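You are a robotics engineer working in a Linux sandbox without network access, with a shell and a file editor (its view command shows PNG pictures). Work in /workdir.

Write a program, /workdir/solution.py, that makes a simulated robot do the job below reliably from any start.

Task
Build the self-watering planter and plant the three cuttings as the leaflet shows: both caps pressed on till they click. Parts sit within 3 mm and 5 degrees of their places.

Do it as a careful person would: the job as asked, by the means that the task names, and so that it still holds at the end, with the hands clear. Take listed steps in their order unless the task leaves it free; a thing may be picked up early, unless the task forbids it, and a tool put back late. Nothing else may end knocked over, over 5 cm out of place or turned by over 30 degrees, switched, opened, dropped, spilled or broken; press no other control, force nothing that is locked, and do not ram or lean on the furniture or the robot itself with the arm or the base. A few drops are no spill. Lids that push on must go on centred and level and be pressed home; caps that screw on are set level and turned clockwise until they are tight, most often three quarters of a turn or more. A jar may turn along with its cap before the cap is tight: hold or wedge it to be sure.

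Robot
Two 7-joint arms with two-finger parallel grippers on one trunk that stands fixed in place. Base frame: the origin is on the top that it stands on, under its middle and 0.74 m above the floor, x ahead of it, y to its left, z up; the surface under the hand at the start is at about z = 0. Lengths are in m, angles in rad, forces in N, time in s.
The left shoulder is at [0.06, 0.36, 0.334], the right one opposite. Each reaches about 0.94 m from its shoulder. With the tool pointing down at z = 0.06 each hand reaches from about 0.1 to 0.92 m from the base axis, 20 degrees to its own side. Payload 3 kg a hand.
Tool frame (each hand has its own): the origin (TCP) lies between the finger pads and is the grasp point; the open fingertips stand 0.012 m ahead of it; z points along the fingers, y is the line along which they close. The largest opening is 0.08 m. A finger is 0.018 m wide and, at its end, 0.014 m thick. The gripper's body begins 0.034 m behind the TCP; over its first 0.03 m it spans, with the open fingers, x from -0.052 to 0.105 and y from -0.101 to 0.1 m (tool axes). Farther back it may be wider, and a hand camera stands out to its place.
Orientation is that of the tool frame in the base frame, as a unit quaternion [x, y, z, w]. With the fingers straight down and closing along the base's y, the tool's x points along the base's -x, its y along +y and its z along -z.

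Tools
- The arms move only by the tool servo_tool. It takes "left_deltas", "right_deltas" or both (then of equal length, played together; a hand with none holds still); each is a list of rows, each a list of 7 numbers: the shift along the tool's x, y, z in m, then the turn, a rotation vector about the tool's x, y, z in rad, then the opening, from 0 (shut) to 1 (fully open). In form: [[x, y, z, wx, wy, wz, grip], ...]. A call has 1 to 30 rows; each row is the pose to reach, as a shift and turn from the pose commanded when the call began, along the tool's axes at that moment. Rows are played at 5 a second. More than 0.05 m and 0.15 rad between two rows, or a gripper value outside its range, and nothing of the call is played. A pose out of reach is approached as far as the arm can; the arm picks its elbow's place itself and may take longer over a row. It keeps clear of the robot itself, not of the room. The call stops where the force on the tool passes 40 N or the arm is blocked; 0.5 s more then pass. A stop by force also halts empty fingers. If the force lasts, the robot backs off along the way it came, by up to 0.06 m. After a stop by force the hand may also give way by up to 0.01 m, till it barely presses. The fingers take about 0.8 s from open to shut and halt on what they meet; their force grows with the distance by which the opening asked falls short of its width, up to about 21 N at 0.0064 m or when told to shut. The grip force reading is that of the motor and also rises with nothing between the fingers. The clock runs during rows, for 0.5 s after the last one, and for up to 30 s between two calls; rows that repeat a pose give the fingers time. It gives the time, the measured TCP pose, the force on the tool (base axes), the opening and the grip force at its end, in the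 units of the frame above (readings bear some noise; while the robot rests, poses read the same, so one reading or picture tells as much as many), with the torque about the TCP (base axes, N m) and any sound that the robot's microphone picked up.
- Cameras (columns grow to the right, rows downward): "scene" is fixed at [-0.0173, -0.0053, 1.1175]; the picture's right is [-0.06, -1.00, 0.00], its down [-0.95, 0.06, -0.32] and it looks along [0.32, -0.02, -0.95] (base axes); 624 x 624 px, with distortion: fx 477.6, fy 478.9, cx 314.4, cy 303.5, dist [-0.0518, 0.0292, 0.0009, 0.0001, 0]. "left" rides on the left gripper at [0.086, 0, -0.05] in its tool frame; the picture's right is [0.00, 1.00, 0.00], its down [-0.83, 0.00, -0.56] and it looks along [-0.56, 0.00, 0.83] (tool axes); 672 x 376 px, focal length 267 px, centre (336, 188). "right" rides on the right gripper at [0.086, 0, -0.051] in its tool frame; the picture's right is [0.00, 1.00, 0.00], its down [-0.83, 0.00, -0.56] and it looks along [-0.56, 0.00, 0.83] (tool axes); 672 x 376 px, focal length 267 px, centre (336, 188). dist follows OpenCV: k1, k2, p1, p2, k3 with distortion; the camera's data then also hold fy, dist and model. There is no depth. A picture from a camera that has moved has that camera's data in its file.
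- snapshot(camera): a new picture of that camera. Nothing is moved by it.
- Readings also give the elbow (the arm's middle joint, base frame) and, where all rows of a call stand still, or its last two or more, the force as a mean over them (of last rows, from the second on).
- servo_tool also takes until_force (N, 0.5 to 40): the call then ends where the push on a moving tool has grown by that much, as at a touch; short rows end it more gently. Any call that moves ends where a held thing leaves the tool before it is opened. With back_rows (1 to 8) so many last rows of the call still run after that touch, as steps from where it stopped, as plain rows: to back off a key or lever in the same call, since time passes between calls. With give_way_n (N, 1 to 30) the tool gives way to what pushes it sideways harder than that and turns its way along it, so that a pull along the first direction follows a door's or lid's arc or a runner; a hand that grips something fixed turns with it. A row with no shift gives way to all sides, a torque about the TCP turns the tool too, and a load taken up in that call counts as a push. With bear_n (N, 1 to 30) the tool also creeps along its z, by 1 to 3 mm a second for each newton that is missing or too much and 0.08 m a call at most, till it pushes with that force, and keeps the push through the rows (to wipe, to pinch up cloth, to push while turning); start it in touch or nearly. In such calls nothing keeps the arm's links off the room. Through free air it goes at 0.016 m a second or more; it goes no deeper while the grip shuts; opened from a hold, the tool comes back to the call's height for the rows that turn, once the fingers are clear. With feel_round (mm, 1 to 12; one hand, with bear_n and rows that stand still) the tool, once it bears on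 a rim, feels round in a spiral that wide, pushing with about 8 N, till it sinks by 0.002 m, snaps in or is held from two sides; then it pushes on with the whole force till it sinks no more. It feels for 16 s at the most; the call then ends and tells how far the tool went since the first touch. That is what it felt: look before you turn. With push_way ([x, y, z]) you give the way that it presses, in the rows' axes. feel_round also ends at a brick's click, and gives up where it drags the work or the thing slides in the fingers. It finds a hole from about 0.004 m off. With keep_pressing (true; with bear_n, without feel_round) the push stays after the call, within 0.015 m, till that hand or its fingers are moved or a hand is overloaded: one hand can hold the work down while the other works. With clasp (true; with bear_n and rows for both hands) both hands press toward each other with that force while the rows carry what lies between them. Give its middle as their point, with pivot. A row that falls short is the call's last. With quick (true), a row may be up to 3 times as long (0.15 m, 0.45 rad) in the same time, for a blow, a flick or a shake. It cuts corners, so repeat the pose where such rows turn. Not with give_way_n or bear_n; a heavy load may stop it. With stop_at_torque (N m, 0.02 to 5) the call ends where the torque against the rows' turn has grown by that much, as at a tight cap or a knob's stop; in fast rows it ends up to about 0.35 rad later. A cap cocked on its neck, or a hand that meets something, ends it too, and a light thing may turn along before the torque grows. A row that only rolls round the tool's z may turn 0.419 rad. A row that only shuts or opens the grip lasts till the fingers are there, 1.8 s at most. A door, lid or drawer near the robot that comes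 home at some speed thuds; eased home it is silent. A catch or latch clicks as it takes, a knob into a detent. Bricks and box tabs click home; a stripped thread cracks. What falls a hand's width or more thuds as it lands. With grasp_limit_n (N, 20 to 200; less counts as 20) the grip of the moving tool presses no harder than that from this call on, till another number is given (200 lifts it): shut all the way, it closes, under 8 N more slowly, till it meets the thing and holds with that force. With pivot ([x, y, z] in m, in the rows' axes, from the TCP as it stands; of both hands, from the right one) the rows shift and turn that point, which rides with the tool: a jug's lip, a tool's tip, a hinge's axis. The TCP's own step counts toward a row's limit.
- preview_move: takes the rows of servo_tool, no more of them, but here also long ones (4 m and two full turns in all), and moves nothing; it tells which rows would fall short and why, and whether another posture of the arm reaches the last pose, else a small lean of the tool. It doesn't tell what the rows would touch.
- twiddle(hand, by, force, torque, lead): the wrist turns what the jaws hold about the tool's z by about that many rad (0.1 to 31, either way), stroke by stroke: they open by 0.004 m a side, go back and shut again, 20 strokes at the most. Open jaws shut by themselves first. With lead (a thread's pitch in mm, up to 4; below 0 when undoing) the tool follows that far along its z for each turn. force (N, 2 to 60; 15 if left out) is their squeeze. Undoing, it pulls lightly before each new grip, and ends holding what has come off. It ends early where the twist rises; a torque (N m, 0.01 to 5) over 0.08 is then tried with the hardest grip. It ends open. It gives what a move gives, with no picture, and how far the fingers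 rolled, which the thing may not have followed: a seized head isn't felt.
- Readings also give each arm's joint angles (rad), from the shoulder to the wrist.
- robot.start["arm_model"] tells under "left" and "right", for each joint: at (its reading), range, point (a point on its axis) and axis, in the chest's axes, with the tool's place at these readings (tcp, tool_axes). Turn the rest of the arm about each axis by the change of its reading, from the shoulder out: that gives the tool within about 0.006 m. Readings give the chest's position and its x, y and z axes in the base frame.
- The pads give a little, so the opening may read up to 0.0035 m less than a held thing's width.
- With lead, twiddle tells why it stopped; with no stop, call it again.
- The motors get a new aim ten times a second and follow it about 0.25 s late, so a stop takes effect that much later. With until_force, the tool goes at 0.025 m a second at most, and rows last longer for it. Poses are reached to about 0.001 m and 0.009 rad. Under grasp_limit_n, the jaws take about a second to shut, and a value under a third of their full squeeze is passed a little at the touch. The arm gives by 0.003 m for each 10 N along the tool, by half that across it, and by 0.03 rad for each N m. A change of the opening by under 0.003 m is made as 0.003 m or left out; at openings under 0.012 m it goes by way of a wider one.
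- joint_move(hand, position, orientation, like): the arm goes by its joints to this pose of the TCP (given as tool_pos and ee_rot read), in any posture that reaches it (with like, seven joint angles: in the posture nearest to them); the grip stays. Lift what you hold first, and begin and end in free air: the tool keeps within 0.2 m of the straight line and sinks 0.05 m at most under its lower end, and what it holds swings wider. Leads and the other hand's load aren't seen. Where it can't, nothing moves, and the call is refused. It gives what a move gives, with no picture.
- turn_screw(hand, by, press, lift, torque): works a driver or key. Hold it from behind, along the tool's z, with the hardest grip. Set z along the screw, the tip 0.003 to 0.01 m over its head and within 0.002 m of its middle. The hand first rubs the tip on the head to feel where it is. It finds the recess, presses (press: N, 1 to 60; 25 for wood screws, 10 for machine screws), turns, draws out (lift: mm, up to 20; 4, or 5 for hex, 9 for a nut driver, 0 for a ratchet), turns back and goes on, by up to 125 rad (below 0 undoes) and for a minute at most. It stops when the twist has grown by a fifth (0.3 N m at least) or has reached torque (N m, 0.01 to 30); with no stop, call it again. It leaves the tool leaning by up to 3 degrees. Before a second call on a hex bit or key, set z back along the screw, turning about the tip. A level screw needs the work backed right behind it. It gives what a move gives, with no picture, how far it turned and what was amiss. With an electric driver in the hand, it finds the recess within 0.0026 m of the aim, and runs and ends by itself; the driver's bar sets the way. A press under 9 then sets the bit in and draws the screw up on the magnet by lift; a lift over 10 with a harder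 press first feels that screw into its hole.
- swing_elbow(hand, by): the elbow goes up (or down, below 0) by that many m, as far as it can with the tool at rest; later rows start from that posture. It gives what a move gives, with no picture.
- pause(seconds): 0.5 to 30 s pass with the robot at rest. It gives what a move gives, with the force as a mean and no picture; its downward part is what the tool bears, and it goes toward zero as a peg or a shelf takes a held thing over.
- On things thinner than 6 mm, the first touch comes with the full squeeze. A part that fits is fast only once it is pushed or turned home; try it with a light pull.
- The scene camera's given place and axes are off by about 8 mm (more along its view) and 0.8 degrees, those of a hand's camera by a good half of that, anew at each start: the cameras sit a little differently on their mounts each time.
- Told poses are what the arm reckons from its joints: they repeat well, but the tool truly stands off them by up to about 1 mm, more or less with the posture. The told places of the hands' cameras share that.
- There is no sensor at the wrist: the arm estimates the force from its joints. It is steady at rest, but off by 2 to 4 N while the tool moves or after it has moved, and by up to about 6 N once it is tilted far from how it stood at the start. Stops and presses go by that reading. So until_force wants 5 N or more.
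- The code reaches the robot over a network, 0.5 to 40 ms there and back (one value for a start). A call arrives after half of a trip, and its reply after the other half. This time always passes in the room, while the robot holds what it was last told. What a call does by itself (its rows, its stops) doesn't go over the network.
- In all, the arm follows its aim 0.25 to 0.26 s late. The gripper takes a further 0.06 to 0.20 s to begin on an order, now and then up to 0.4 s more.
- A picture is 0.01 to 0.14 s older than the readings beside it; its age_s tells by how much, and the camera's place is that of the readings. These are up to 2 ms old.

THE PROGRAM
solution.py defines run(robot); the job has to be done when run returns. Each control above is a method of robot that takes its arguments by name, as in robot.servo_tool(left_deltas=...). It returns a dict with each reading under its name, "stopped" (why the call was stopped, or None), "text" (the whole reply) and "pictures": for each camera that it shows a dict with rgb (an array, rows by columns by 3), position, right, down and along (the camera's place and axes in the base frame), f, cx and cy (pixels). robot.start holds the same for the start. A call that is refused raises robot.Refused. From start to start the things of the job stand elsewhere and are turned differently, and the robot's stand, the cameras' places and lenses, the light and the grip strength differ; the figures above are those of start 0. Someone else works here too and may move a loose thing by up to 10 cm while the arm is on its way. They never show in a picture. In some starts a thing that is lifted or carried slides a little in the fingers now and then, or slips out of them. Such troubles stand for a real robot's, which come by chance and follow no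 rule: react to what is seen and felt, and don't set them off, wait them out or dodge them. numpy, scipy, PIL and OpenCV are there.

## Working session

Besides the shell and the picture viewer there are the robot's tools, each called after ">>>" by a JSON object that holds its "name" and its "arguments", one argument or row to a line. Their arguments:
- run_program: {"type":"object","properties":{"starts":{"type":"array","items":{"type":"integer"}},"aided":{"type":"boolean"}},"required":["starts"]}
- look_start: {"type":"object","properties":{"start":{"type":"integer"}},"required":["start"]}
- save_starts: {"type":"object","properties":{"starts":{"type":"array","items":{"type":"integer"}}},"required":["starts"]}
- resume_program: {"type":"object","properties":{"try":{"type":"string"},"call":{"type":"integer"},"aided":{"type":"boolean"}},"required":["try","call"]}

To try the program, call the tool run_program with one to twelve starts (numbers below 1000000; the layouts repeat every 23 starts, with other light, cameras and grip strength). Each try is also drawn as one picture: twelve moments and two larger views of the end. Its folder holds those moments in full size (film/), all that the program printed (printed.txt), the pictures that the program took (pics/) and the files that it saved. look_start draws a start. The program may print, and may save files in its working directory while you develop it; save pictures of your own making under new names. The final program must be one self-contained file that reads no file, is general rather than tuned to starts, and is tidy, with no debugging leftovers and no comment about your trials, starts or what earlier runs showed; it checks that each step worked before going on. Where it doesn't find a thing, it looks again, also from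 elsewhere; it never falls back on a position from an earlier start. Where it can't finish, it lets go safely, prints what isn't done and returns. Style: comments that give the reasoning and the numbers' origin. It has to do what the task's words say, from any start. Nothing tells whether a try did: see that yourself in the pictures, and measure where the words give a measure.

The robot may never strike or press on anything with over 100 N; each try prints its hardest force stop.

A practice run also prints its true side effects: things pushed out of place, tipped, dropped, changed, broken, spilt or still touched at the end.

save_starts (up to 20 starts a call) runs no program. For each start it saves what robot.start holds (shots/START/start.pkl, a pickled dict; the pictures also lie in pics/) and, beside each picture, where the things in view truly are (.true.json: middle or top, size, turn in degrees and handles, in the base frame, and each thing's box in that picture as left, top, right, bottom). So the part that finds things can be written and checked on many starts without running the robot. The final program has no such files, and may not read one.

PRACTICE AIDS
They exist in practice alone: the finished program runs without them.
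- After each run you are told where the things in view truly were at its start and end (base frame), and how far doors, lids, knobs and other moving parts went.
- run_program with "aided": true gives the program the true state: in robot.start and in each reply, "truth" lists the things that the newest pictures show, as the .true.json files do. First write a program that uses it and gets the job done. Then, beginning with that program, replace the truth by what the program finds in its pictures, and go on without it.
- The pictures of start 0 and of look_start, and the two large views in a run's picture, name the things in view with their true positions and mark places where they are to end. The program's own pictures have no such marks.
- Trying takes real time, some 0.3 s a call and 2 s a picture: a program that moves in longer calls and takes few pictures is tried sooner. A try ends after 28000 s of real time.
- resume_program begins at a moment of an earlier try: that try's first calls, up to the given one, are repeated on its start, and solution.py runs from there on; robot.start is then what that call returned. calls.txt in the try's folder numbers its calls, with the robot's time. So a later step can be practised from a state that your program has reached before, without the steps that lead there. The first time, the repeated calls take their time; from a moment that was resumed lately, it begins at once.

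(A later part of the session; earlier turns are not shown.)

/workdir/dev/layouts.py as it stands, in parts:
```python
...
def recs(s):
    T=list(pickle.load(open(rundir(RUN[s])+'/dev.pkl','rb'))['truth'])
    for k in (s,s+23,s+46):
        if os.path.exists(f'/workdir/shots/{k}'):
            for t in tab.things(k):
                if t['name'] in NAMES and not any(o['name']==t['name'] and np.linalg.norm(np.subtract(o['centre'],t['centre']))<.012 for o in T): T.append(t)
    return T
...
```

>>> {"name": "run_program", "arguments": {
  "starts": [247,248,249,250,251,252,253,254],
  "aided": false
}}

```text
start 247: the program ran to its end; ended at 1644 s after 827 calls; force stops 0; side effects: none; picture: runs/040_start247/film.png
truly, at the start (base frame, m): planter deck middle [0.478, 0.175, 0.018], turned 4.0 degrees; wick middle [0.495, -0.199, 0.018], turned -27.0 degrees; inner pot middle [0.138, 0.0, 0.02], turned -128.0 degrees; pothos cutting middle [0.537, -0.5, 0.06], turned 146.0 degrees; wick middle [0.528, -0.172, 0.018], turned 89.0 degrees; inner pot middle [0.42, -0.162, 0.02], turned -7.0 degrees; pothos cutting middle [0.327, -0.635, 0.06], turned 171.0 degrees; inner pot middle [0.11, -0.16, 0.02], turned -131.0 degrees; pothos cutting middle [0.485, -0.327, 0.06], turned 29.0 degrees; gauge float middle [0.235, -0.49, 0.058], turned -90.0 degrees; cane arch middle [0.415, -0.382, 0.092], turned -90.0 degrees; cane arch middle [0.415, -0.507, 0.092], turned -90.0 degrees; filler cap middle [0.409, 0.291, 0.01], turned 36.0 degrees; gauge cap middle [0.136, 0.168, 0.015], turned 60.0 degrees; leaflet middle [0.661, -0.176, 0.133], turned -89.0 degrees; parts board middle [0.33, -0.445, 0.015], turned -90.0 degrees
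truly, at the end (base frame, m): planter deck middle [0.478, 0.175, 0.018], turned 4.0 degrees; wick middle [0.287, 0.015, 0.026], turned 119.0 degrees; inner pot middle [0.138, 0.0, 0.02], turned -128.0 degrees; pothos cutting middle [0.537, -0.5, 0.06], turned 146.0 degrees; wick middle [0.287, -0.076, 0.026], turned -101.0 degrees; inner pot middle [0.42, -0.162, 0.02], turned -7.0 degrees; pothos cutting middle [0.327, -0.635, 0.06], turned 171.0 degrees; wick middle [0.053, -0.466, 0.006], turned 117.0 degrees; inner pot middle [0.11, -0.16, 0.02], turned -131.0 degrees; pothos cutting middle [0.485, -0.327, 0.06], turned 29.0 degrees; gauge tube middle [0.454, 0.013, 0.048], turned -129.0 degrees; gauge float middle [0.235, -0.49, 0.058], turned -90.0 degrees; cane arch middle [0.415, -0.382, 0.092], turned -90.0 degrees; cane arch middle [0.415, -0.507, 0.092], turned -90.0 degrees; filler cap middle [0.409, 0.291, 0.01], turned 36.0 degrees; gauge cap middle [0.136, 0.168, 0.015], turned 60.0 degrees
Trouble: a part slipped out of the right hand.
Trouble: no grip is to be had on the wick.
Trouble: no grip is to be had on the wick.
Trouble: no grip is to be had on the wick.
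Trouble: no grip is to be had on the wick.
Trouble: no grip is to be had on the wick.
Trouble: no grip is to be had on the wick.
Trouble: no grip is to be had on the wick.
Trouble: no grip is to be had on the wick.
Trouble: no grip is to be had on the wick.
Trouble: no grip is to be had on the wick.
Trouble: no grip is to be had on the wick.
Trouble: no grip is to be had on the wick.
Trouble: no grip is to be had on the wick.
Trouble: no grip is to be had on the wick.
Trouble: no grip is to be had on the wick.
Trouble: no grip is to be had on the wick.
Trouble: no grip is to be had on the wick.
Trouble: no grip is to be had on the wick.
Trouble: no grip is to be had on the wick.
Trouble: no grip is to be had on the wick.
Not done: wick, deck, filler cap, pot, pot, pot, gauge tube, gauge float, gauge cap, cane arch, cane arch, cutting, cutting, cutting.

start 248: the program ran to its end; ended at 1390 s after 849 calls; force stops 0; side effects: none; picture: runs/040_start248/film.png
truly, at the start (base frame, m): planter deck middle [0.493, 0.285, 0.018], turned 177.0 degrees; wick middle [0.534, -0.333, 0.018], turned 56.0 degrees; inner pot middle [0.404, 0.132, 0.02], turned 87.0 degrees; pothos cutting middle [0.114, -0.144, 0.06], turned -138.0 degrees; inner pot middle [0.455, 0.029, 0.02], turned 50.0 degrees; pothos cutting middle [0.321, -0.346, 0.065], turned -5.0 degrees; wick middle [0.19, -0.259, 0.018], turned 75.0 degrees; inner pot middle [0.443, -0.088, 0.02], turned 55.0 degrees; pothos cutting middle [0.534, -0.405, 0.06], turned 139.0 degrees; gauge tube middle [0.33, -0.52, 0.048], turned -32.0 degrees; gauge float middle [0.235, -0.39, 0.058], turned -90.0 degrees; cane arch middle [0.415, -0.282, 0.092], turned -90.0 degrees; cane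 arch middle [0.415, -0.407, 0.092], turned -90.0 degrees; gauge cap middle [0.337, 0.401, 0.015], turned -161.0 degrees; leaflet middle [0.653, -0.071, 0.133], turned -87.0 degrees; parts board middle [0.33, -0.345, 0.015], turned -90.0 degrees
truly, at the end (base frame, m): planter deck middle [0.296, -0.001, 0.071], turned -90.0 degrees; inner pot middle [0.287, 0.113, 0.06], turned -8.0 degrees; pothos cutting middle [0.287, 0.112, 0.104], turned -89.0 degrees; inner pot middle [0.287, 0.024, 0.06], turned -67.0 degrees; pothos cutting middle [0.287, 0.021, 0.104], turned -89.0 degrees; inner pot middle [0.287, -0.066, 0.06], turned 160.0 degrees; pothos cutting middle [0.286, -0.068, 0.104], turned -89.0 degrees; gauge tube middle [0.268, -0.141, 0.056], turned 40.0 degrees; gauge float middle [0.268, -0.142, 0.065], turned -151.0 degrees; cane arch middle [0.342, 0.104, 0.152], turned -90.0 degrees; cane arch middle [0.342, -0.036, 0.152], turned -90.0 degrees; filler cap middle [0.324, -0.141, 0.078], turned -31.0 degrees; gauge cap middle [0.268, -0.141, 0.114], turned 89.0 degrees
The planter is built and planted.

start 249: the program ran to its end; ended at 1457 s after 926 calls; force stops 0; side effects: none; picture: runs/040_start249/film.png
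truly, at the start (base frame, m): planter deck middle [0.523, 0.326, 0.018], turned -179.0 degrees; wick middle [0.385, -0.504, 0.018], turned 26.0 degrees; inner pot middle [0.169, 0.073, 0.02], turned -121.0 degrees; pothos cutting middle [0.467, -0.055, 0.06], turned -6.0 degrees; wick middle [0.186, -0.468, 0.018], turned 157.0 degrees; inner pot middle [0.429, -0.134, 0.02], turned 47.0 degrees; pothos cutting middle [0.499, -0.354, 0.06], turned -105.0 degrees; wick middle [0.189, -0.009, 0.018], turned -52.0 degrees; inner pot middle [0.441, 0.123, 0.02], turned -118.0 degrees; pothos cutting middle [0.16, -0.224, 0.06], turned -31.0 degrees; gauge float middle [0.24, -0.382, 0.058], turned -91.0 degrees; cane arch middle [0.422, -0.276, 0.092], turned -91.0 degrees; cane arch middle [0.42, -0.401, 0.092], turned -91.0 degrees; filler cap middle [0.068, 0.142, 0.01], turned -124.0 degrees; gauge cap middle [0.265, 0.42, 0.015], turned 165.0 degrees; leaflet middle [0.65, -0.068, 0.133], turned -88.0 degrees
truly, at the end (base frame, m): planter deck middle [0.295, -0.001, 0.071], turned -90.0 degrees; inner pot middle [0.287, 0.024, 0.06], turned 176.0 degrees; pothos cutting middle [0.286, 0.111, 0.104], turned -90.0 degrees; inner pot middle [0.288, -0.066, 0.06], turned 115.0 degrees; pothos cutting middle [0.287, -0.068, 0.104], turned -89.0 degrees; inner pot middle [0.287, 0.113, 0.06], turned -141.0 degrees; pothos cutting middle [0.288, 0.022, 0.104], turned -89.0 degrees; gauge tube middle [0.267, -0.141, 0.056], turned -39.0 degrees; gauge float middle [0.268, -0.141, 0.065], turned -142.0 degrees; cane arch middle [0.341, 0.105, 0.152], turned -90.0 degrees; cane arch middle [0.341, -0.035, 0.152], turned -90.0 degrees; filler cap middle [0.324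, -0.141, 0.077], turned -176.0 degrees; gauge cap middle [0.267, -0.141, 0.114], turned -1.0 degrees
Trouble: something is not where it was.
The planter is built and planted.

start 250: the program ran to its end; ended at 1603 s after 1020 calls; force stops 0; side effects: none; picture: runs/040_start250/film.png
truly, at the start (base frame, m): planter deck middle [0.343, 0.468, 0.018], turned 2.0 degrees; wick middle [0.127, 0.135, 0.018], turned 107.0 degrees; inner pot middle [0.415, 0.275, 0.02], turned 0.0 degrees; pothos cutting middle [0.499, 0.094, 0.06], turned 101.0 degrees; wick middle [0.161, -0.021, 0.018], turned -29.0 degrees; inner pot middle [0.132, 0.206, 0.02], turned 81.0 degrees; pothos cutting middle [0.526, -0.134, 0.06], turned 114.0 degrees; wick middle [0.145, 0.055, 0.018], turned 56.0 degrees; inner pot middle [0.413, 0.118, 0.02], turned 57.0 degrees; pothos cutting middle [0.3, -0.341, 0.06], turned 29.0 degrees; gauge tube middle [0.056, -0.159, 0.048], turned 121.0 degrees; gauge float middle [0.235, -0.19, 0.058], turned -90.0 degrees; cane arch middle [0.415, -0.082, 0.092], turned -90.0 degrees; cane arch middle [0.415, -0.207, 0.092], turned -90.0 degrees; filler cap middle [0.327, 0.582, 0.01], turned 28.0 degrees; gauge cap middle [0.21, 0.59, 0.015], turned -133.0 degrees
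truly, at the end (base frame, m): planter deck middle [0.296, 0.201, 0.071], turned -90.0 degrees; inner pot middle [0.288, 0.317, 0.06], turned -39.0 degrees; pothos cutting middle [0.286, 0.315, 0.104], turned -91.0 degrees; inner pot middle [0.287, 0.226, 0.06], turned 54.0 degrees; pothos cutting middle [0.286, 0.225, 0.104], turned -90.0 degrees; inner pot middle [0.287, 0.136, 0.06], turned 8.0 degrees; pothos cutting middle [0.287, 0.134, 0.104], turned -90.0 degrees; gauge tube middle [0.268, 0.06, 0.056], turned -39.0 degrees; gauge float middle [0.267, 0.06, 0.065], turned 53.0 degrees; cane arch middle [0.341, 0.306, 0.152], turned 90.0 degrees; cane arch middle [0.342, 0.166, 0.152], turned 90.0 degrees; filler cap middle [0.324, 0.061, 0.077], turned 8.0 degrees; gauge cap middle [0.268, 0.06, 0.114], turned -107.0 degrees
Trouble: the cane arch does not go into its place.
The planter is built and planted.

start 251: the program ran to its end; ended at 1503 s after 943 calls; force stops 0; side effects: none; picture: runs/040_start251/film.png
truly, at the start (base frame, m): planter deck middle [0.398, 0.198, 0.018], turned 2.0 degrees; wick middle [0.507, -0.342, 0.018], turned 92.0 degrees; inner pot middle [0.486, 0.045, 0.02], turned 18.0 degrees; pothos cutting middle [0.126, -0.068, 0.06], turned 63.0 degrees; inner pot middle [0.436, -0.063, 0.02], turned -170.0 degrees; pothos cutting middle [0.393, -0.234, 0.06], turned -88.0 degrees; inner pot middle [0.467, -0.235, 0.02], turned -91.0 degrees; pothos cutting middle [0.213, -0.552, 0.06], turned 99.0 degrees; gauge tube middle [0.092, -0.21, 0.048], turned -108.0 degrees; gauge float middle [0.249, -0.487, 0.058], turned -87.0 degrees; cane arch middle [0.423, -0.37, 0.092], turned -87.0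 degrees; cane arch middle [0.43, -0.495, 0.092], turned -87.0 degrees; filler cap middle [0.113, 0.196, 0.01], turned 134.0 degrees; gauge cap middle [0.28, 0.391, 0.015], turned 112.0 degrees; leaflet middle [0.638, -0.119, 0.133], turned -90.0 degrees; parts board middle [0.342, -0.437, 0.015], turned -87.0 degrees
truly, at the end (base frame, m): planter deck middle [0.294, -0.1, 0.071], turned -90.0 degrees; inner pot middle [0.286, -0.075, 0.06], turned -79.0 degrees; pothos cutting middle [0.285, 0.014, 0.104], turned -89.0 degrees; inner pot middle [0.287, 0.015, 0.06], turned 38.0 degrees; pothos cutting middle [0.285, -0.076, 0.104], turned -90.0 degrees; inner pot middle [0.286, -0.166, 0.06], turned -31.0 degrees; pothos cutting middle [0.284, -0.167, 0.104], turned -90.0 degrees; gauge tube middle [0.265, -0.24, 0.056], turned -99.0 degrees; gauge float middle [0.265, -0.24, 0.065], turned 30.0 degrees; cane arch middle [0.341, 0.004, 0.152], turned -90.0 degrees; cane arch middle [0.339, -0.136, 0.152], turned -90.0 degrees; filler cap middle [0.321, -0.24, 0.077], turned -69.0 degrees; gauge cap middle [0.265, -0.24, 0.114], turned -37.0 degrees
Trouble: a part slipped out of the right hand.
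The planter is built and planted.

start 252: the program ran to its end; ended at 1573 s after 962 calls; force stops 0; side effects: none; picture: runs/040_start252/film.png
truly, at the start (base frame, m): planter deck middle [0.368, 0.509, 0.018], turned -1.0 degrees; wick middle [0.412, 0.086, 0.018], turned -64.0 degrees; inner pot middle [0.46, 0.357, 0.02], turned 175.0 degrees; pothos cutting middle [0.594, -0.087, 0.06], turned -25.0 degrees; wick middle [0.331, -0.011, 0.006], turned 10.0 degrees; inner pot middle [0.447, 0.269, 0.02], turned -39.0 degrees; pothos cutting middle [0.198, -0.271, 0.06], turned -78.0 degrees; wick middle [0.33, -0.07, 0.023], turned 140.0 degrees; inner pot middle [0.464, 0.172, 0.02], turned 59.0 degrees; pothos cutting middle [0.147, -0.007, 0.06], turned 125.0 degrees; gauge tube middle [0.069, -0.111, 0.048], turned -108.0 degrees; gauge float middle [0.237, -0.21, 0.058], turned -90.0 degrees; cane arch middle [0.417, -0.103, 0.092], turned -90.0 degrees; cane arch middle [0.417, -0.228, 0.092], turned -90.0 degrees; filler cap middle [0.377, 0.681, 0.01], turned 25.0 degrees; gauge cap middle [0.318, 0.724, 0.015], turned 105.0 degrees
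truly, at the end (base frame, m): planter deck middle [0.295, 0.2, 0.071], turned -90.0 degrees; wick middle [0.287, 0.315, 0.026], turned 21.0 degrees; inner pot middle [0.286, 0.135, 0.06], turned 123.0 degrees; pothos cutting middle [0.286, 0.223, 0.104], turned -90.0 degrees; inner pot middle [0.287, 0.315, 0.06], turned -2.0 degrees; pothos cutting middle [0.286, 0.132, 0.104], turned -91.0 degrees; inner pot middle [0.286, 0.225, 0.06], turned 162.0 degrees; pothos cutting middle [0.286, 0.314, 0.104], turned -91.0 degrees; gauge tube middle [0.266, 0.06, 0.056], turned -51.0 degrees; cane arch middle [0.341, 0.305, 0.152], turned 90.0 degrees; cane arch middle [0.341, 0.164, 0.152], turned -90.0 degrees; filler cap middle [0.323, 0.06, 0.077], turned -68.0 degrees; gauge cap middle [0.266, 0.06, 0.114], turned -80.0 degrees
The planter is built and planted.

start 253: the program ran to its end; ended at 1321 s after 841 calls; force stops 0; side effects: none; picture: runs/040_start253/film.png
truly, at the start (base frame, m): planter deck middle [0.385, 0.39, 0.018], turned 0.0 degrees; wick middle [0.535, -0.271, 0.018], turned -102.0 degrees; inner pot middle [0.413, 0.265, 0.02], turned 162.0 degrees; pothos cutting middle [0.297, -0.449, 0.06], turned -25.0 degrees; wick middle [0.136, 0.099, 0.018], turned 10.0 degrees; inner pot middle [0.461, 0.163, 0.02], turned -11.0 degrees; pothos cutting middle [0.11, -0.223, 0.06], turned 83.0 degrees; wick middle [0.504, -0.218, 0.018], turned -107.0 degrees; inner pot middle [0.426, -0.023, 0.02], turned 39.0 degrees; pothos cutting middle [0.581, -0.32, 0.06], turned -90.0 degrees; gauge tube middle [0.5, -0.167, 0.048], turned 111.0 degrees; gauge float middle [0.235, -0.29, 0.058], turned -90.0 degrees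; cane arch middle [0.415, -0.183, 0.092], turned -90.0 degrees; cane arch middle [0.415, -0.308, 0.092], turned -90.0 degrees; filler cap middle [0.102, 0.176, 0.01], turned -109.0 degrees; gauge cap middle [0.397, 0.52, 0.015], turned 97.0 degrees
truly, at the end (base frame, m): planter deck middle [0.294, 0.099, 0.071], turned -90.0 degrees; inner pot middle [0.287, 0.215, 0.06], turned -180.0 degrees; pothos cutting middle [0.285, 0.032, 0.104], turned -91.0 degrees; inner pot middle [0.287, 0.124, 0.06], turned 75.0 degrees; pothos cutting middle [0.286, 0.213, 0.104], turned -90.0 degrees; wick middle [0.287, 0.035, 0.026], turned -87.0 degrees; inner pot middle [0.286, 0.033, 0.06], turned -43.0 degrees; pothos cutting middle [0.286, 0.124, 0.104], turned -89.0 degrees; gauge tube middle [0.267, -0.041, 0.056], turned 10.0 degrees; gauge float middle [0.266, -0.041, 0.065], turned 38.0 degrees; cane arch middle [0.34, 0.204, 0.152], turned -90.0 degrees; cane arch middle [0.342, 0.064, 0.153], turned -90.0 degrees; filler cap middle [0.322, -0.041, 0.077], turned 129.0 degrees; gauge cap middle [0.267, -0.041, 0.114], turned -34.0 degrees
The planter is built and planted.

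start 254: the program ran to its end; ended at 1645 s after 992 calls; force stops 0; side effects: none; picture: runs/040_start254/film.png
truly, at the start (base frame, m): planter deck middle [0.372, 0.606, 0.018], turned 75.0 degrees; inner pot middle [0.412, 0.361, 0.02], turned 152.0 degrees; wick middle [0.412, -0.324, 0.018], turned 98.0 degrees; inner pot middle [0.451, 0.249, 0.02], turned 153.0 degrees; pothos cutting middle [0.073, 0.104, 0.06], turned 121.0 degrees; wick middle [0.154, -0.206, 0.018], turned -5.0 degrees; inner pot middle [0.402, 0.158, 0.02], turned -93.0 degrees; pothos cutting middle [0.123, -0.037, 0.06], turned -175.0 degrees; gauge tube middle [0.522, -0.038, 0.048], turned -124.0 degrees; cane arch middle [0.415, -0.083, 0.092], turned -90.0 degrees; cane arch middle [0.415, -0.208, 0.092], turned -90.0 degrees; filler cap middle [0.179, 0.372, 0.01], turned 86.0 degrees; gauge cap middle [0.113, 0.641, 0.015], turned 63.0 degrees; leaflet middle [0.66, 0.148, 0.133], turned -90.0 degrees; parts board middle [0.33, -0.145, 0.015], turned -90.0 degrees; planter trough middle [0.295, 0.2, 0.03], turned -90.0 degrees
truly, at the end (base frame, m): planter deck middle [0.295, 0.199, 0.071], turned -90.0 degrees; inner pot middle [0.286, 0.314, 0.06], turned 95.0 degrees; pothos cutting middle [0.286, 0.222, 0.104], turned -90.0 degrees; wick middle [0.287, 0.315, 0.026], turned 121.0 degrees; inner pot middle [0.287, 0.134, 0.06], turned -113.0 degrees; pothos cutting middle [0.286, 0.313, 0.104], turned -90.0 degrees; inner pot middle [0.287, 0.223, 0.06], turned -170.0 degrees; pothos cutting middle [0.285, 0.132, 0.104], turned -90.0 degrees; gauge tube middle [0.267, 0.06, 0.056], turned -15.0 degrees; cane arch middle [0.341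, 0.305, 0.152], turned 90.0 degrees; cane arch middle [0.341, 0.165, 0.152], turned -90.0 degrees; filler cap middle [0.323, 0.059, 0.077], turned -98.0 degrees; gauge cap middle [0.267, 0.06, 0.114], turned -9.0 degrees
The planter is built and planted.
```

```bash
cd /workdir && cmp solution.py bak/solution_clean_040.py && ls runs/040_start247 && ls runs/040_start247/pics | wc -l && grep -n "left the tool" runs/040_start247/calls.txt | cut -c1-300; sed -n 1,5p runs/040_start247/calls.txt | cut -c1-200
```

```text
calls.txt
film
film.png
pics
printed.txt
solution.py
402
1 1.1 s joint_move
2 2.2 s servo_tool
3 3.8 s joint_move
4 5.3 s joint_move
5 7.9 s joint_move
```

View /workdir/runs/040_start247/film.png

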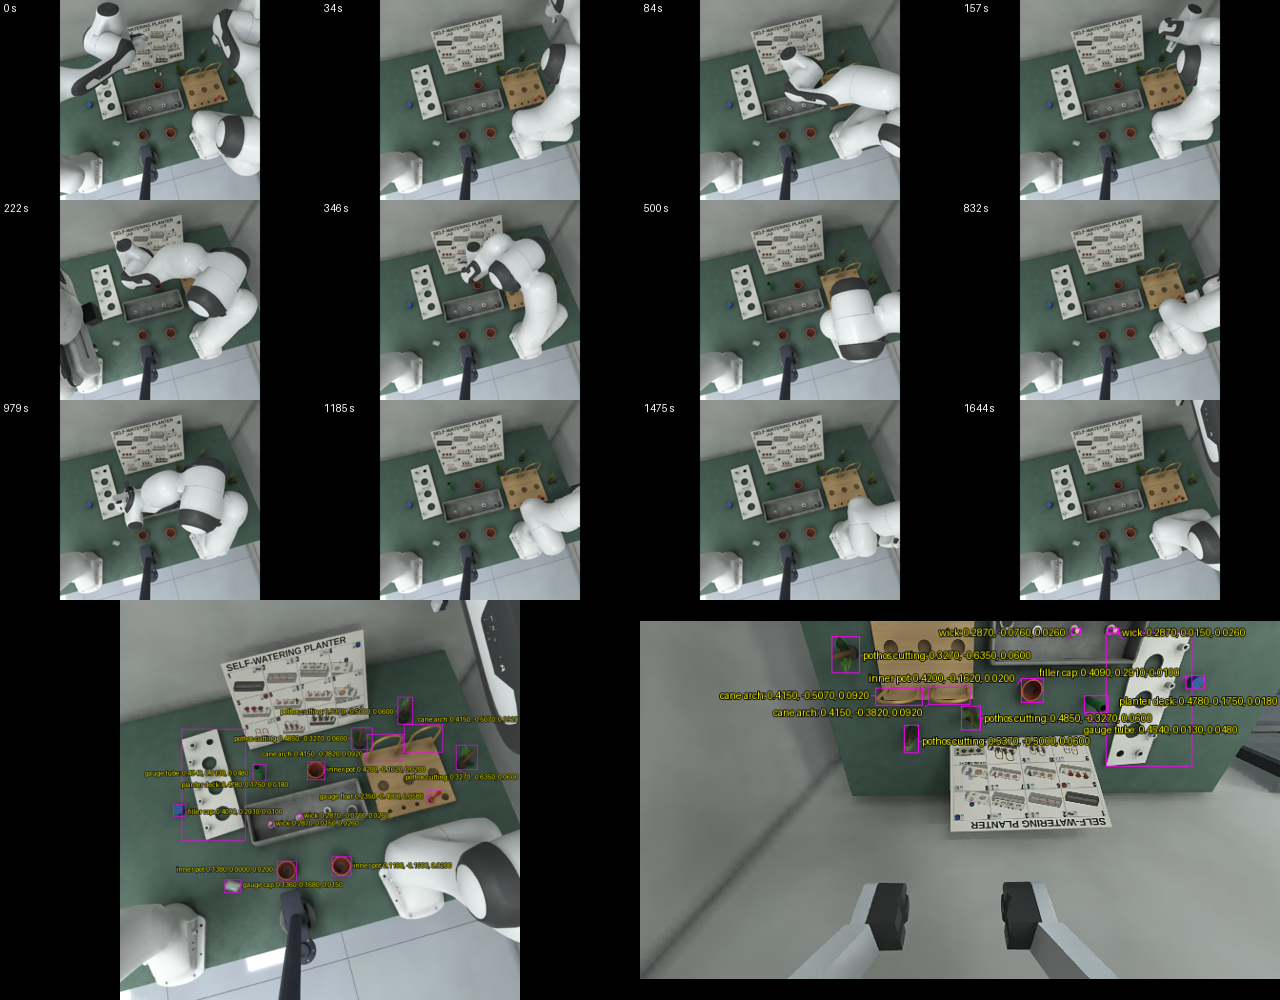

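```bash
cd /workdir && cat dev/layouts.py | head -30; ./py -c "
import sys; sys.path.insert(0,'dev')
import layouts
for r in layouts.recs(17):
    print(r['name'] if 'name' in r else r, r.get('middle'))
" 2>&1 | head -30; ls runs/040_start247/pics | sed -n '1,400p' | grep png | tr '\n' ' ' | cut -c1-2500; cat src/d_plan.py | sed '/# DEV$/d' | sed -n 1,260p
```

```text
# merged truth per layout
from rv import *
sys.path.insert(0,'/workdir');import tab
RUN={s:((10,1) if s==1 else (12,s) if s==9 or s>12 else (11,s)) for s in range(23)}
def recs(s):
    T=list(pickle.load(open(rundir(RUN[s])+'/dev.pkl','rb'))['truth'])
    for k in (s,s+23,s+46):
        if os.path.exists(f'/workdir/shots/{k}'):
            for t in tab.things(k):
                if t['name'] in NAMES and not any(o['name']==t['name'] and np.linalg.norm(np.subtract(o['centre'],t['centre']))<.012 for o in T): T.append(t)
    return T
if __name__=='__main__':
    from collections import Counter
    want={'planter deck':1,'wick':3,'inner pot':3,'pothos cutting':3,'gauge tube':1,'gauge float':1,'cane arch':2,'filler cap':1,'gauge cap':1,'leaflet':1,'planter trough':1,'parts board':1}
    for s in range(23):
        T=recs(s);c=Counter(t['name'] for t in T)
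        print(s,len(T),{k:c[k]-v for k,v in want.items() if c[k]!=v},[(t['name'],t['tilt']) for t in T if t['tilt']>2 and t['name']!='gauge cap'])
parts board None
planter trough None
leaflet None
planter deck None
wick None
inner pot None
pothos cutting None
wick None
inner pot None
pothos cutting None
wick None
inner pot None
pothos cutting None
gauge tube None
gauge float None
cane arch None
cane arch None
filler cap None
gauge cap None
000_left.png 000_right.png 000_scene.png 008_left.png 012_left.png 015_left.png 019_left.png 024_right.png 027_right.png 031_right.png 034_right.png 038_right.png 041_right.png 046_left.png 052_left.png 057_left.png 063_left.png 067_left.png 074_right.png 078_right.png 081_right.png 086_right.png 089_right.png 094_right.png 099_right.png 106_right.png 109_right.png 115_right.png 120_right.png 123_right.png 128_right.png 132_right.png 141_right.png 148_right.png 151_right.png 160_right.png 164_right.png 169_right.png 178_right.png 186_right.png 190_right.png 198_right.png 202_right.png 205_right.png 214_right.png 224_right.png 226_right.png 230_right.png 233_right.png 240_right.png 244_right.png 252_right.png 262_right.png 264_right.png 267_right.png 271_right.png 278_right.png 281_right.png 290_right.png 300_right.png 302_right.png 305_right.png 308_right.png 317_right.png 320_right.png 330_right.png 340_right.png 342_right.png 345_right.png 355_right.png 358_right.png 362_right.png 366_right.png 371_right.png 374_right.png 378_right.png 381_right.png 398_right.png 401_right.png 404_right.png 407_right.png 411_right.png 414_right.png 417_right.png 420_right.png 423_right.png 429_right.png 434_right.png 437_right.png 440_right.png 443_right.png 447_right.png 450_right.png 453_right.png 456_right.png 460_right.png 463_right.png 466_right.png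 469_right.png 473_right.png 476_right.png 479_right.png 482_right.png 485_right.png 488_right.png 492_right.png 495_right.png 498_right.png 506_right.png 513_right.png 516_right.png 519_right.png 522_right.png 531_right.png 533_right.png 536_right.png 539_right.png 547_right.png 559_right.png 562_right.png 571_right.png 576_right.png 579_right.png 584_right.png 588_right.png 591_right.png 601_right.png 604_right.png 607_right.png 610_right.png 613_right.png 616_right.png 619_right.png 622_right.png 626_right.png 629_right.png 632_right.png 635_right.png 638_right.png 641_right.png 644_right.png 647_right.png 650_right.png 654_right.png 657_right.png 660_right.png 664_right.png 667_right.png 670_right.png 673_right.png 676_right.png 679_right.png 683_right.png 686_right.png 691_right.png 698_right.png 708_right.png 710_right.png 713_right.png 716_right.png 723_right.png 736_right.png 739_right.png 748_right.png 755_right.png 758_right.png 765_right.png 768_right.png 772_right.png 780_right.png 783_right.png 786_right.png 789_right.png 792_right.png 795_right.png 798_right.png 801_right.png 804_right.png 808_right.png 811_


# ----------------------------------------------------------------------------- planning

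# The least gap to other things for each box of the hand. The fingers work close to things by
# nature and are placed most exactly, so what they have to spare counts two or three times.
HAND_GAPS = np.array([1, 1, 2, 2, 4, 4, 4, 4, 4]) * MM
HAND_WEIGHTS = np.array([3, 3, 2, 2, 1, 1, 1, 1, 1])
AMPLE_SPARE = 0.03      # what the hand has to spare is counted up to this
LINK_GAP = 0.01
SELF_GAP = 0.022        # the controller falls short of poses where the robot is nearer to itself
# What should be left to spare beyond that, for each kind of gap (see Planner.spare).
LIKED_SPARE = np.array([12, 30, 20, 20]) * MM
# How far each joint stays from the ends of its range. Near those of the wrist the controller
# swings the elbow far out, so they are given a wide berth.
LEAST_SLACK = np.array([0.1, 0.1, 0.1, 0.03, 0.2, 0.12, 0.2])
LIKED_SLACK = np.array([0.4, 0.4, 0.4, 0.2, 0.8, 0.4, 0.7])
UNFIT = 100             # added to the cost of a plan that breaks one of these limits
EASY = 3.0              # a plan that costs no more than this is not worth a detour
DOUBTFUL = 12.0         # one that costs more than this is likely to fail
HOVER = 0.015           # a part is first measured this far over all that is round its place
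LATTICE_CORNER, LATTICE_STEP, LATTICE_SIZE = np.array([-110, -130, -190]) * MM, 0.002, (126, 131, 118)


def fixed_balls(arms):
    """Balls (x, y, z, radius) for the arms' feet and columns, the camera post and its bracket;
    and those from which SELF_GAP is to be kept. As preview_move tells, the controller stays
    0.1 m from a foot's axis in front and 0.11 m at its sides, but pays no heed to the bracket,
    where 4 mm will do."""
    column = [*[[0, 0, z, 60] for z in (150, 185, 220, 260)],
              *[[x, y, 30, 60] for x in (-40, -100) for y in (-40, 40)]]
    feet = [[0, 0, 20, 78], [0, 0, 60, 72], [0, 0, 110, 66]], [[-12, 0, z, 92] for z in (20, 60, 110)]
    bracket = np.array([[0, 0, 10, 50], [0, 0, 60, 40], *[[x, 0, 110, 30] for x in (-80, -40, 0, 20, 45)]])
    post = np.array([[-0.15 * (z - 50), 0, z, 30] for z in range(150, 950, 40)])
    return [np.vstack([*(np.array(foot + column) * MM + [*arm.base, 0] for arm in arms),
                       (bracket - [0, 0, 0, less]) * MM, post * MM]) for foot, less in zip(feet, (0, 18))]


def box_distance(low, high, x, y, z):
    """How far points lie outside a box; below 0 inside."""
    beyond = [np.abs(v - (a + b) / 2) - (b - a) / 2 for v, a, b in zip((x, y, z), low, high)]
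    return (np.sqrt(sum(np.maximum(v, 0) ** 2 for v in beyond))
            + np.minimum(np.maximum(np.maximum(beyond[0], beyond[1]), beyond[2]), 0))


def inside(area, points):
    """How far the points lie within an area (least and greatest x and y)."""
    return np.minimum(points[..., :2] - area[0], area[1] - points[..., :2]).min(-1)


@lru_cache(maxsize=8)
def hand_lattice(opening_mm):
    """What the hand has to spare against a point, for a lattice of points in the tool frame."""
    axes = np.ix_(*(corner + LATTICE_STEP * np.arange(size)
                    for corner, size in zip(LATTICE_CORNER, LATTICE_SIZE)))
    spare = np.full(LATTICE_SIZE, AMPLE_SPARE, np.float32)
    for low, high, least, weight in zip(*hand_boxes(opening_mm * MM), HAND_GAPS, HAND_WEIGHTS):
        distance = box_distance(low, high, *axes)
        np.minimum(spare, weight * (distance - least), out=spare, casting="unsafe")
    return spare


def hand_to_table(poses, opening):
    """What the hand has to spare against the table, at each tool pose. The table's height is
    known best of all, so this counts three times."""
    lows, highs = hand_boxes(opening)
    heights = (poses[:, None, 2, 3] + poses[:, 2, :3] @ (lows + highs).T / 2
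               - np.abs(poses[:, 2, :3]) @ (highs - lows).T / 2)
    return 3 * ((heights - HAND_GAPS) * HAND_WEIGHTS).min(1)


def hand_to_points(poses, opening, points):
    """What the hand has to spare against the points, at each tool pose."""
    lattice, spare = hand_lattice(round(opening / MM)), np.full(len(poses), AMPLE_SPARE)
    to_cells = (pose_of(LATTICE_STEP / 2 - LATTICE_CORNER) @ inverse(poses) / LATTICE_STEP).astype(np.float32)
    hearts = poses[:, :3, 3] - 0.07 * poses[:, :3, 2]       # all of the hand lies within 0.15 m
    points = points[((points > hearts.min(0) - 0.15) & (points < hearts.max(0) + 0.15)).all(1)]
    for first in range(0, len(poses) if len(points) else 0, 16):
        batch = to_cells[first:first + 16]
        cells = (batch[:, :3, :3] @ points.T.astype(np.float32) + batch[:, :3, 3:]).astype(np.int32)
        spare[first:first + 16] = lattice.take(
            np.ravel_multi_index(cells.swapaxes(0, 1), LATTICE_SIZE, mode="clip")).min(1)
    return spare


def hand_to_balls(poses, opening, balls):
    """The gap between the hand and the nearest ball, at each tool pose."""
    local = (balls[..., :3] - poses[:, None, :3, 3]) @ poses[:, :3, :3]
    k, i = np.nonzero(np.linalg.norm(local + [0, 0, 0.07], axis=2) < 0.3)
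    radii = np.broadcast_to(balls[..., 3], local.shape[:2])[k, i]
    gaps = np.full(len(poses), 0.07)
    for low, high in zip(*hand_boxes(opening)):
        np.minimum.at(gaps, k, box_distance(low, high, *local[k, i].T) - radii)
    return gaps


def strain(*shares, unfit=UNFIT):
    """What it costs each plan to have only these shares of the room that it would like to spare."""
    shares = np.column_stack(shares)
    worst = shares.min(1)
    return 2 * ((1 - shares.clip(-3, 1)) ** 2).sum(1) + (worst < 0) * (unfit - 10 * worst)


def cheapest(plans):
    return min(filter(None, plans), key=lambda plan: plan.cost, default=None)


class Place:
    """Where a thing is or is to go: its pose, how far straight up it has to be lifted from there,
    and in how many ways it may be turned about the vertical (0: any)."""

    def __init__(self, pose, lift=PICK_LIFT, turns=1, spot=False):
        self.pose, self.lift, self.turns = pose, lift, turns
        self.spot = spot        # a free spot of the table, where it may not have room every way round

    def turned(self, shape, shares):
        """Its poses for these shares of a full turn."""
        shares = np.floor(shares * self.turns) / self.turns if self.turns else shares
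        middle = placed(self.pose, shape.middle)
        return moved(turns_about(2, 2 * np.pi * shares) @ moved(self.pose, -middle), middle)

    def nearest(self, shape, pose):
        """Of its poses, the one that is turned least from this."""
        poses = self.turned(shape, np.arange(1440) / 1440)
        return poses[np.sum(poses[:, :3, :3] * pose[:3, :3], (1, 2)).argmax()]


class Push(Place):
    """Where the gauge tube hangs upright just over the table and just behind a thing, to push that
    along by shift."""

    def __init__(self, thing, shift):
        self.thing, self.shift = thing, shift
        corners = placed(thing.pose, thing.shape.corners)
        behind = ((corners - thing.middle) @ unit(shift)).min() - TUBE.radius - 0.002
        foot = thing.middle * [1, 1, 0] + behind * unit(shift) + 0.004 * UP
        super().__init__(pose_of(foot), corners[:, 2].max() + HOVER, 0)


class Way:
    """A checked way for a hand: in along its fingers from a gate in free air, then straight down
    to the goal. gate_joints is the arm's posture at the gate."""

    def __init__(self, goal, lift, gate_joints=None, cost=0.0):
        self.goal, self.lift, self.gate_joints, self.cost = goal, lift, gate_joints, cost
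        self.above = moved(goal, lift * UP)
        self.gate = self.above @ pose_of([0, 0, -0.05])

    def steps(self):
        """Poses along the way, from the goal outward."""
        rises = np.linspace(0, self.lift, int(self.lift / 0.035) + 2)
        return [*(moved(self.goal, rise * UP) for rise in rises), (self.above + self.gate) / 2, self.gate]


class Transfer:
    """One hand's plan for taking a thing by a grip and putting it in a place, while the other arm
    waits in the posture aside. hold is the thing's pose in the tool frame."""

    def __init__(self, thing, grip, hold, arm, aside, pick, put, place, cost):
        self.thing, self.grip, self.hold, self.arm, self.aside = thing, grip, hold, arm, aside
        self.pick, self.put, self.place, self.cost = pick, put, place, cost


class Planner:
    """Knows what stands where, and finds grips and ways that touch nothing else."""

    def __init__(self, arms):
        self.arms = arms
        self.things = []
        self.fixed, self.guarded = fixed_balls(arms)
        self.random = np.random.default_rng(0)
        self.tried = []     # (arm, tool pose) that came to nothing since a part was last set down
        # Until the table's edges are seen, the arms stay about where they start.
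        self.fence = np.array([[-0.45, -0.62], [0.73, 0.7]])
        self.table = np.array([[0, -0.4], [0.7, 0.4]])

    def other(self, arm):
        return self.arms[1 - self.arms.index(arm)]

    def all(self, shape):
        return [thing for thing in self.things if thing.shape is shape]

    def rest(self, arm, work=()):
        """The posture in which an arm waits: its hand high over its foot, above all that the
        other does. Its shoulder stands out sideways, so where the work is near its foot, it faces
        the other arm's wrist there; only roughly, so that it need not move for each new part."""
        bearing = 0.0
        for point in sorted(work, key=lambda point: np.linalg.norm((point - arm.base)[:2]))[:1]:
            x, y, _ = point + 0.1 * unit(self.other(arm).base - point) - arm.base
            if np.linalg.norm((point - arm.base)[:2]) < 0.35:
                bearing = np.clip(0.35 * round(np.arctan2(y, x) / 0.35), -1.4, 1.4)
        return arm.posture(pose_of(arm.base) @ turn(z=bearing) @ tool_pose([0.3, 0, 0.72]))[0][0]

    def room(self, without=(), added=()):
        """A search tree of points on the things."""
        things = [thing for thing in self.things if thing not in without and not thing.held]
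        points = np.vstack([[[0, 0, 9]], *(placed(thing.pose, thing.shape.skin) for thing in [*things, *added])])
        return cKDTree(points[points[:, 2] > 0.002], balanced_tree=False)

    def spare(self, arm, joints, opening, room, aside):
        """For each posture, what there is to spare between hand and room, links and room, arm and
        the robot's fixed parts, arm and the robot's moving parts. The other arm is in the posture
        aside."""
        poses, balls = arm.link_balls(joints)
        hand_spare = np.minimum(hand_to_points(poses, opening, room.data), hand_to_table(poses, opening))

        links, radii = balls[:, 4:], Arm.BALLS[4:]      # from the elbow on
        to_things = room.query(links, distance_upper_bound=0.11)[0]
        link_gap = (np.minimum.reduce([to_things, inside(self.fence, links), links[..., 2]]) - radii).min(1)
        palms = poses[:, :3, 3] - 0.07 * poses[:, :3, 2]        # the hand is a ball of 0.1 m here
        link_gap = np.minimum(link_gap, inside(self.fence, palms) - 0.1)

        def gap_to(robot):
            apart = cdist(links.reshape(-1, 3), robot[:, :3]).reshape(len(links), len(radii), -1)
            return np.minimum((apart - robot[:, 3] - radii[:, None]).min((1, 2)),
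                              hand_to_balls(poses, opening, robot))

        other_pose, other_balls = self.other(arm).link_balls(aside)
        other_hand = placed(other_pose[0], [[0, y, -0.06] for y in (-0.06, 0, 0.06)]
                            + [[0.07, 0, -0.06], [0, 0, -0.02]])
        other = np.vstack([np.c_[other_balls[0], Arm.BALLS], np.c_[other_hand, np.full(5, 0.07)]])
        upper_arm = np.dstack([balls[:, :4], np.tile(Arm.BALLS[:4], (len(balls), 1))])
        folded = np.linalg.norm(balls[:, 8:, None] - balls[:, None, :2], axis=3)    # wrist to shoulder
        moving_gap = np.minimum.reduce([gap_to(other), hand_to_balls(poses, opening, upper_arm),
                                        (folded - Arm.BALLS[:2] - Arm.BALLS[8:, None]).min((1, 2))])
        return np.c_[hand_spare, link_gap - LINK_GAP, gap_to(self.guarded) - SELF_GAP, moving_gap - SELF_GAP]

    def load_gaps(self, points, room):
        """The gap between what is carried (a row of points for each pose) and all else."""
        to_robot = (cdist(points.reshape(-1, 3), self.fixed[:, :3]) - self.fixed[:, 3]).min(1)
        to_things = room.query(points, distance_upper_bound=0.04)[0]
        return np.minimum.reduce([to_robot.reshape(to_things.shape), to_things,
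                                  inside(self.fence, points), points[..., 2]]).min(1)

    def load_costs(self, shape, poses, room, on_table=False):
        """What it costs to have a thing of this shape at each of the poses, clear of all else. On
        the table, it is judged just over it and has to be within its edges."""
        skin = shape.sparse_skin[:200 if shape.large else 40]
        points = skin @ poses[:, :3, :3].swapaxes(1, 2) + poses[:, None, :3, 3]
        gaps = self.load_gaps(points + on_table * HOVER * UP, room)
        if on_table:
            gaps = np.minimum(2 * gaps - 0.006, inside(self.table, points).min(1) / 2)
        return strain((gaps - 0.006) / 0.015)

    # -- grips

    def path_costs(self, arm, path, swings, opening, room, aside):
        """The costs of a batch of short paths (a list of batches of tool poses), and the postures
        at their ends."""
        joints, reached = arm.posture(path[0], swings)
        shares = np.full((len(joints), 11), np.inf)
        for poses in path:
            joints, there = arm.solve(poses, joints, rounds=4)
            reached &= there
            shares = np.minimum(shares, np.c_[self.spare(arm, joints, opening, room, aside) / LIKED_SPARE,
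                                              (arm.slack(joints) - LEAST_SLACK) / (LIKED_SLACK - LEAST_SLACK)])
        # The controller keeps the robot off itself, so a way that may be a little too tight for it
        # does no harm. That, and what has failed before, is tried only if all else is much worse.
        doubts = -shares[:, 2:4].clip(-0.6, 0)
        shares[:, 2:4] += doubts
```

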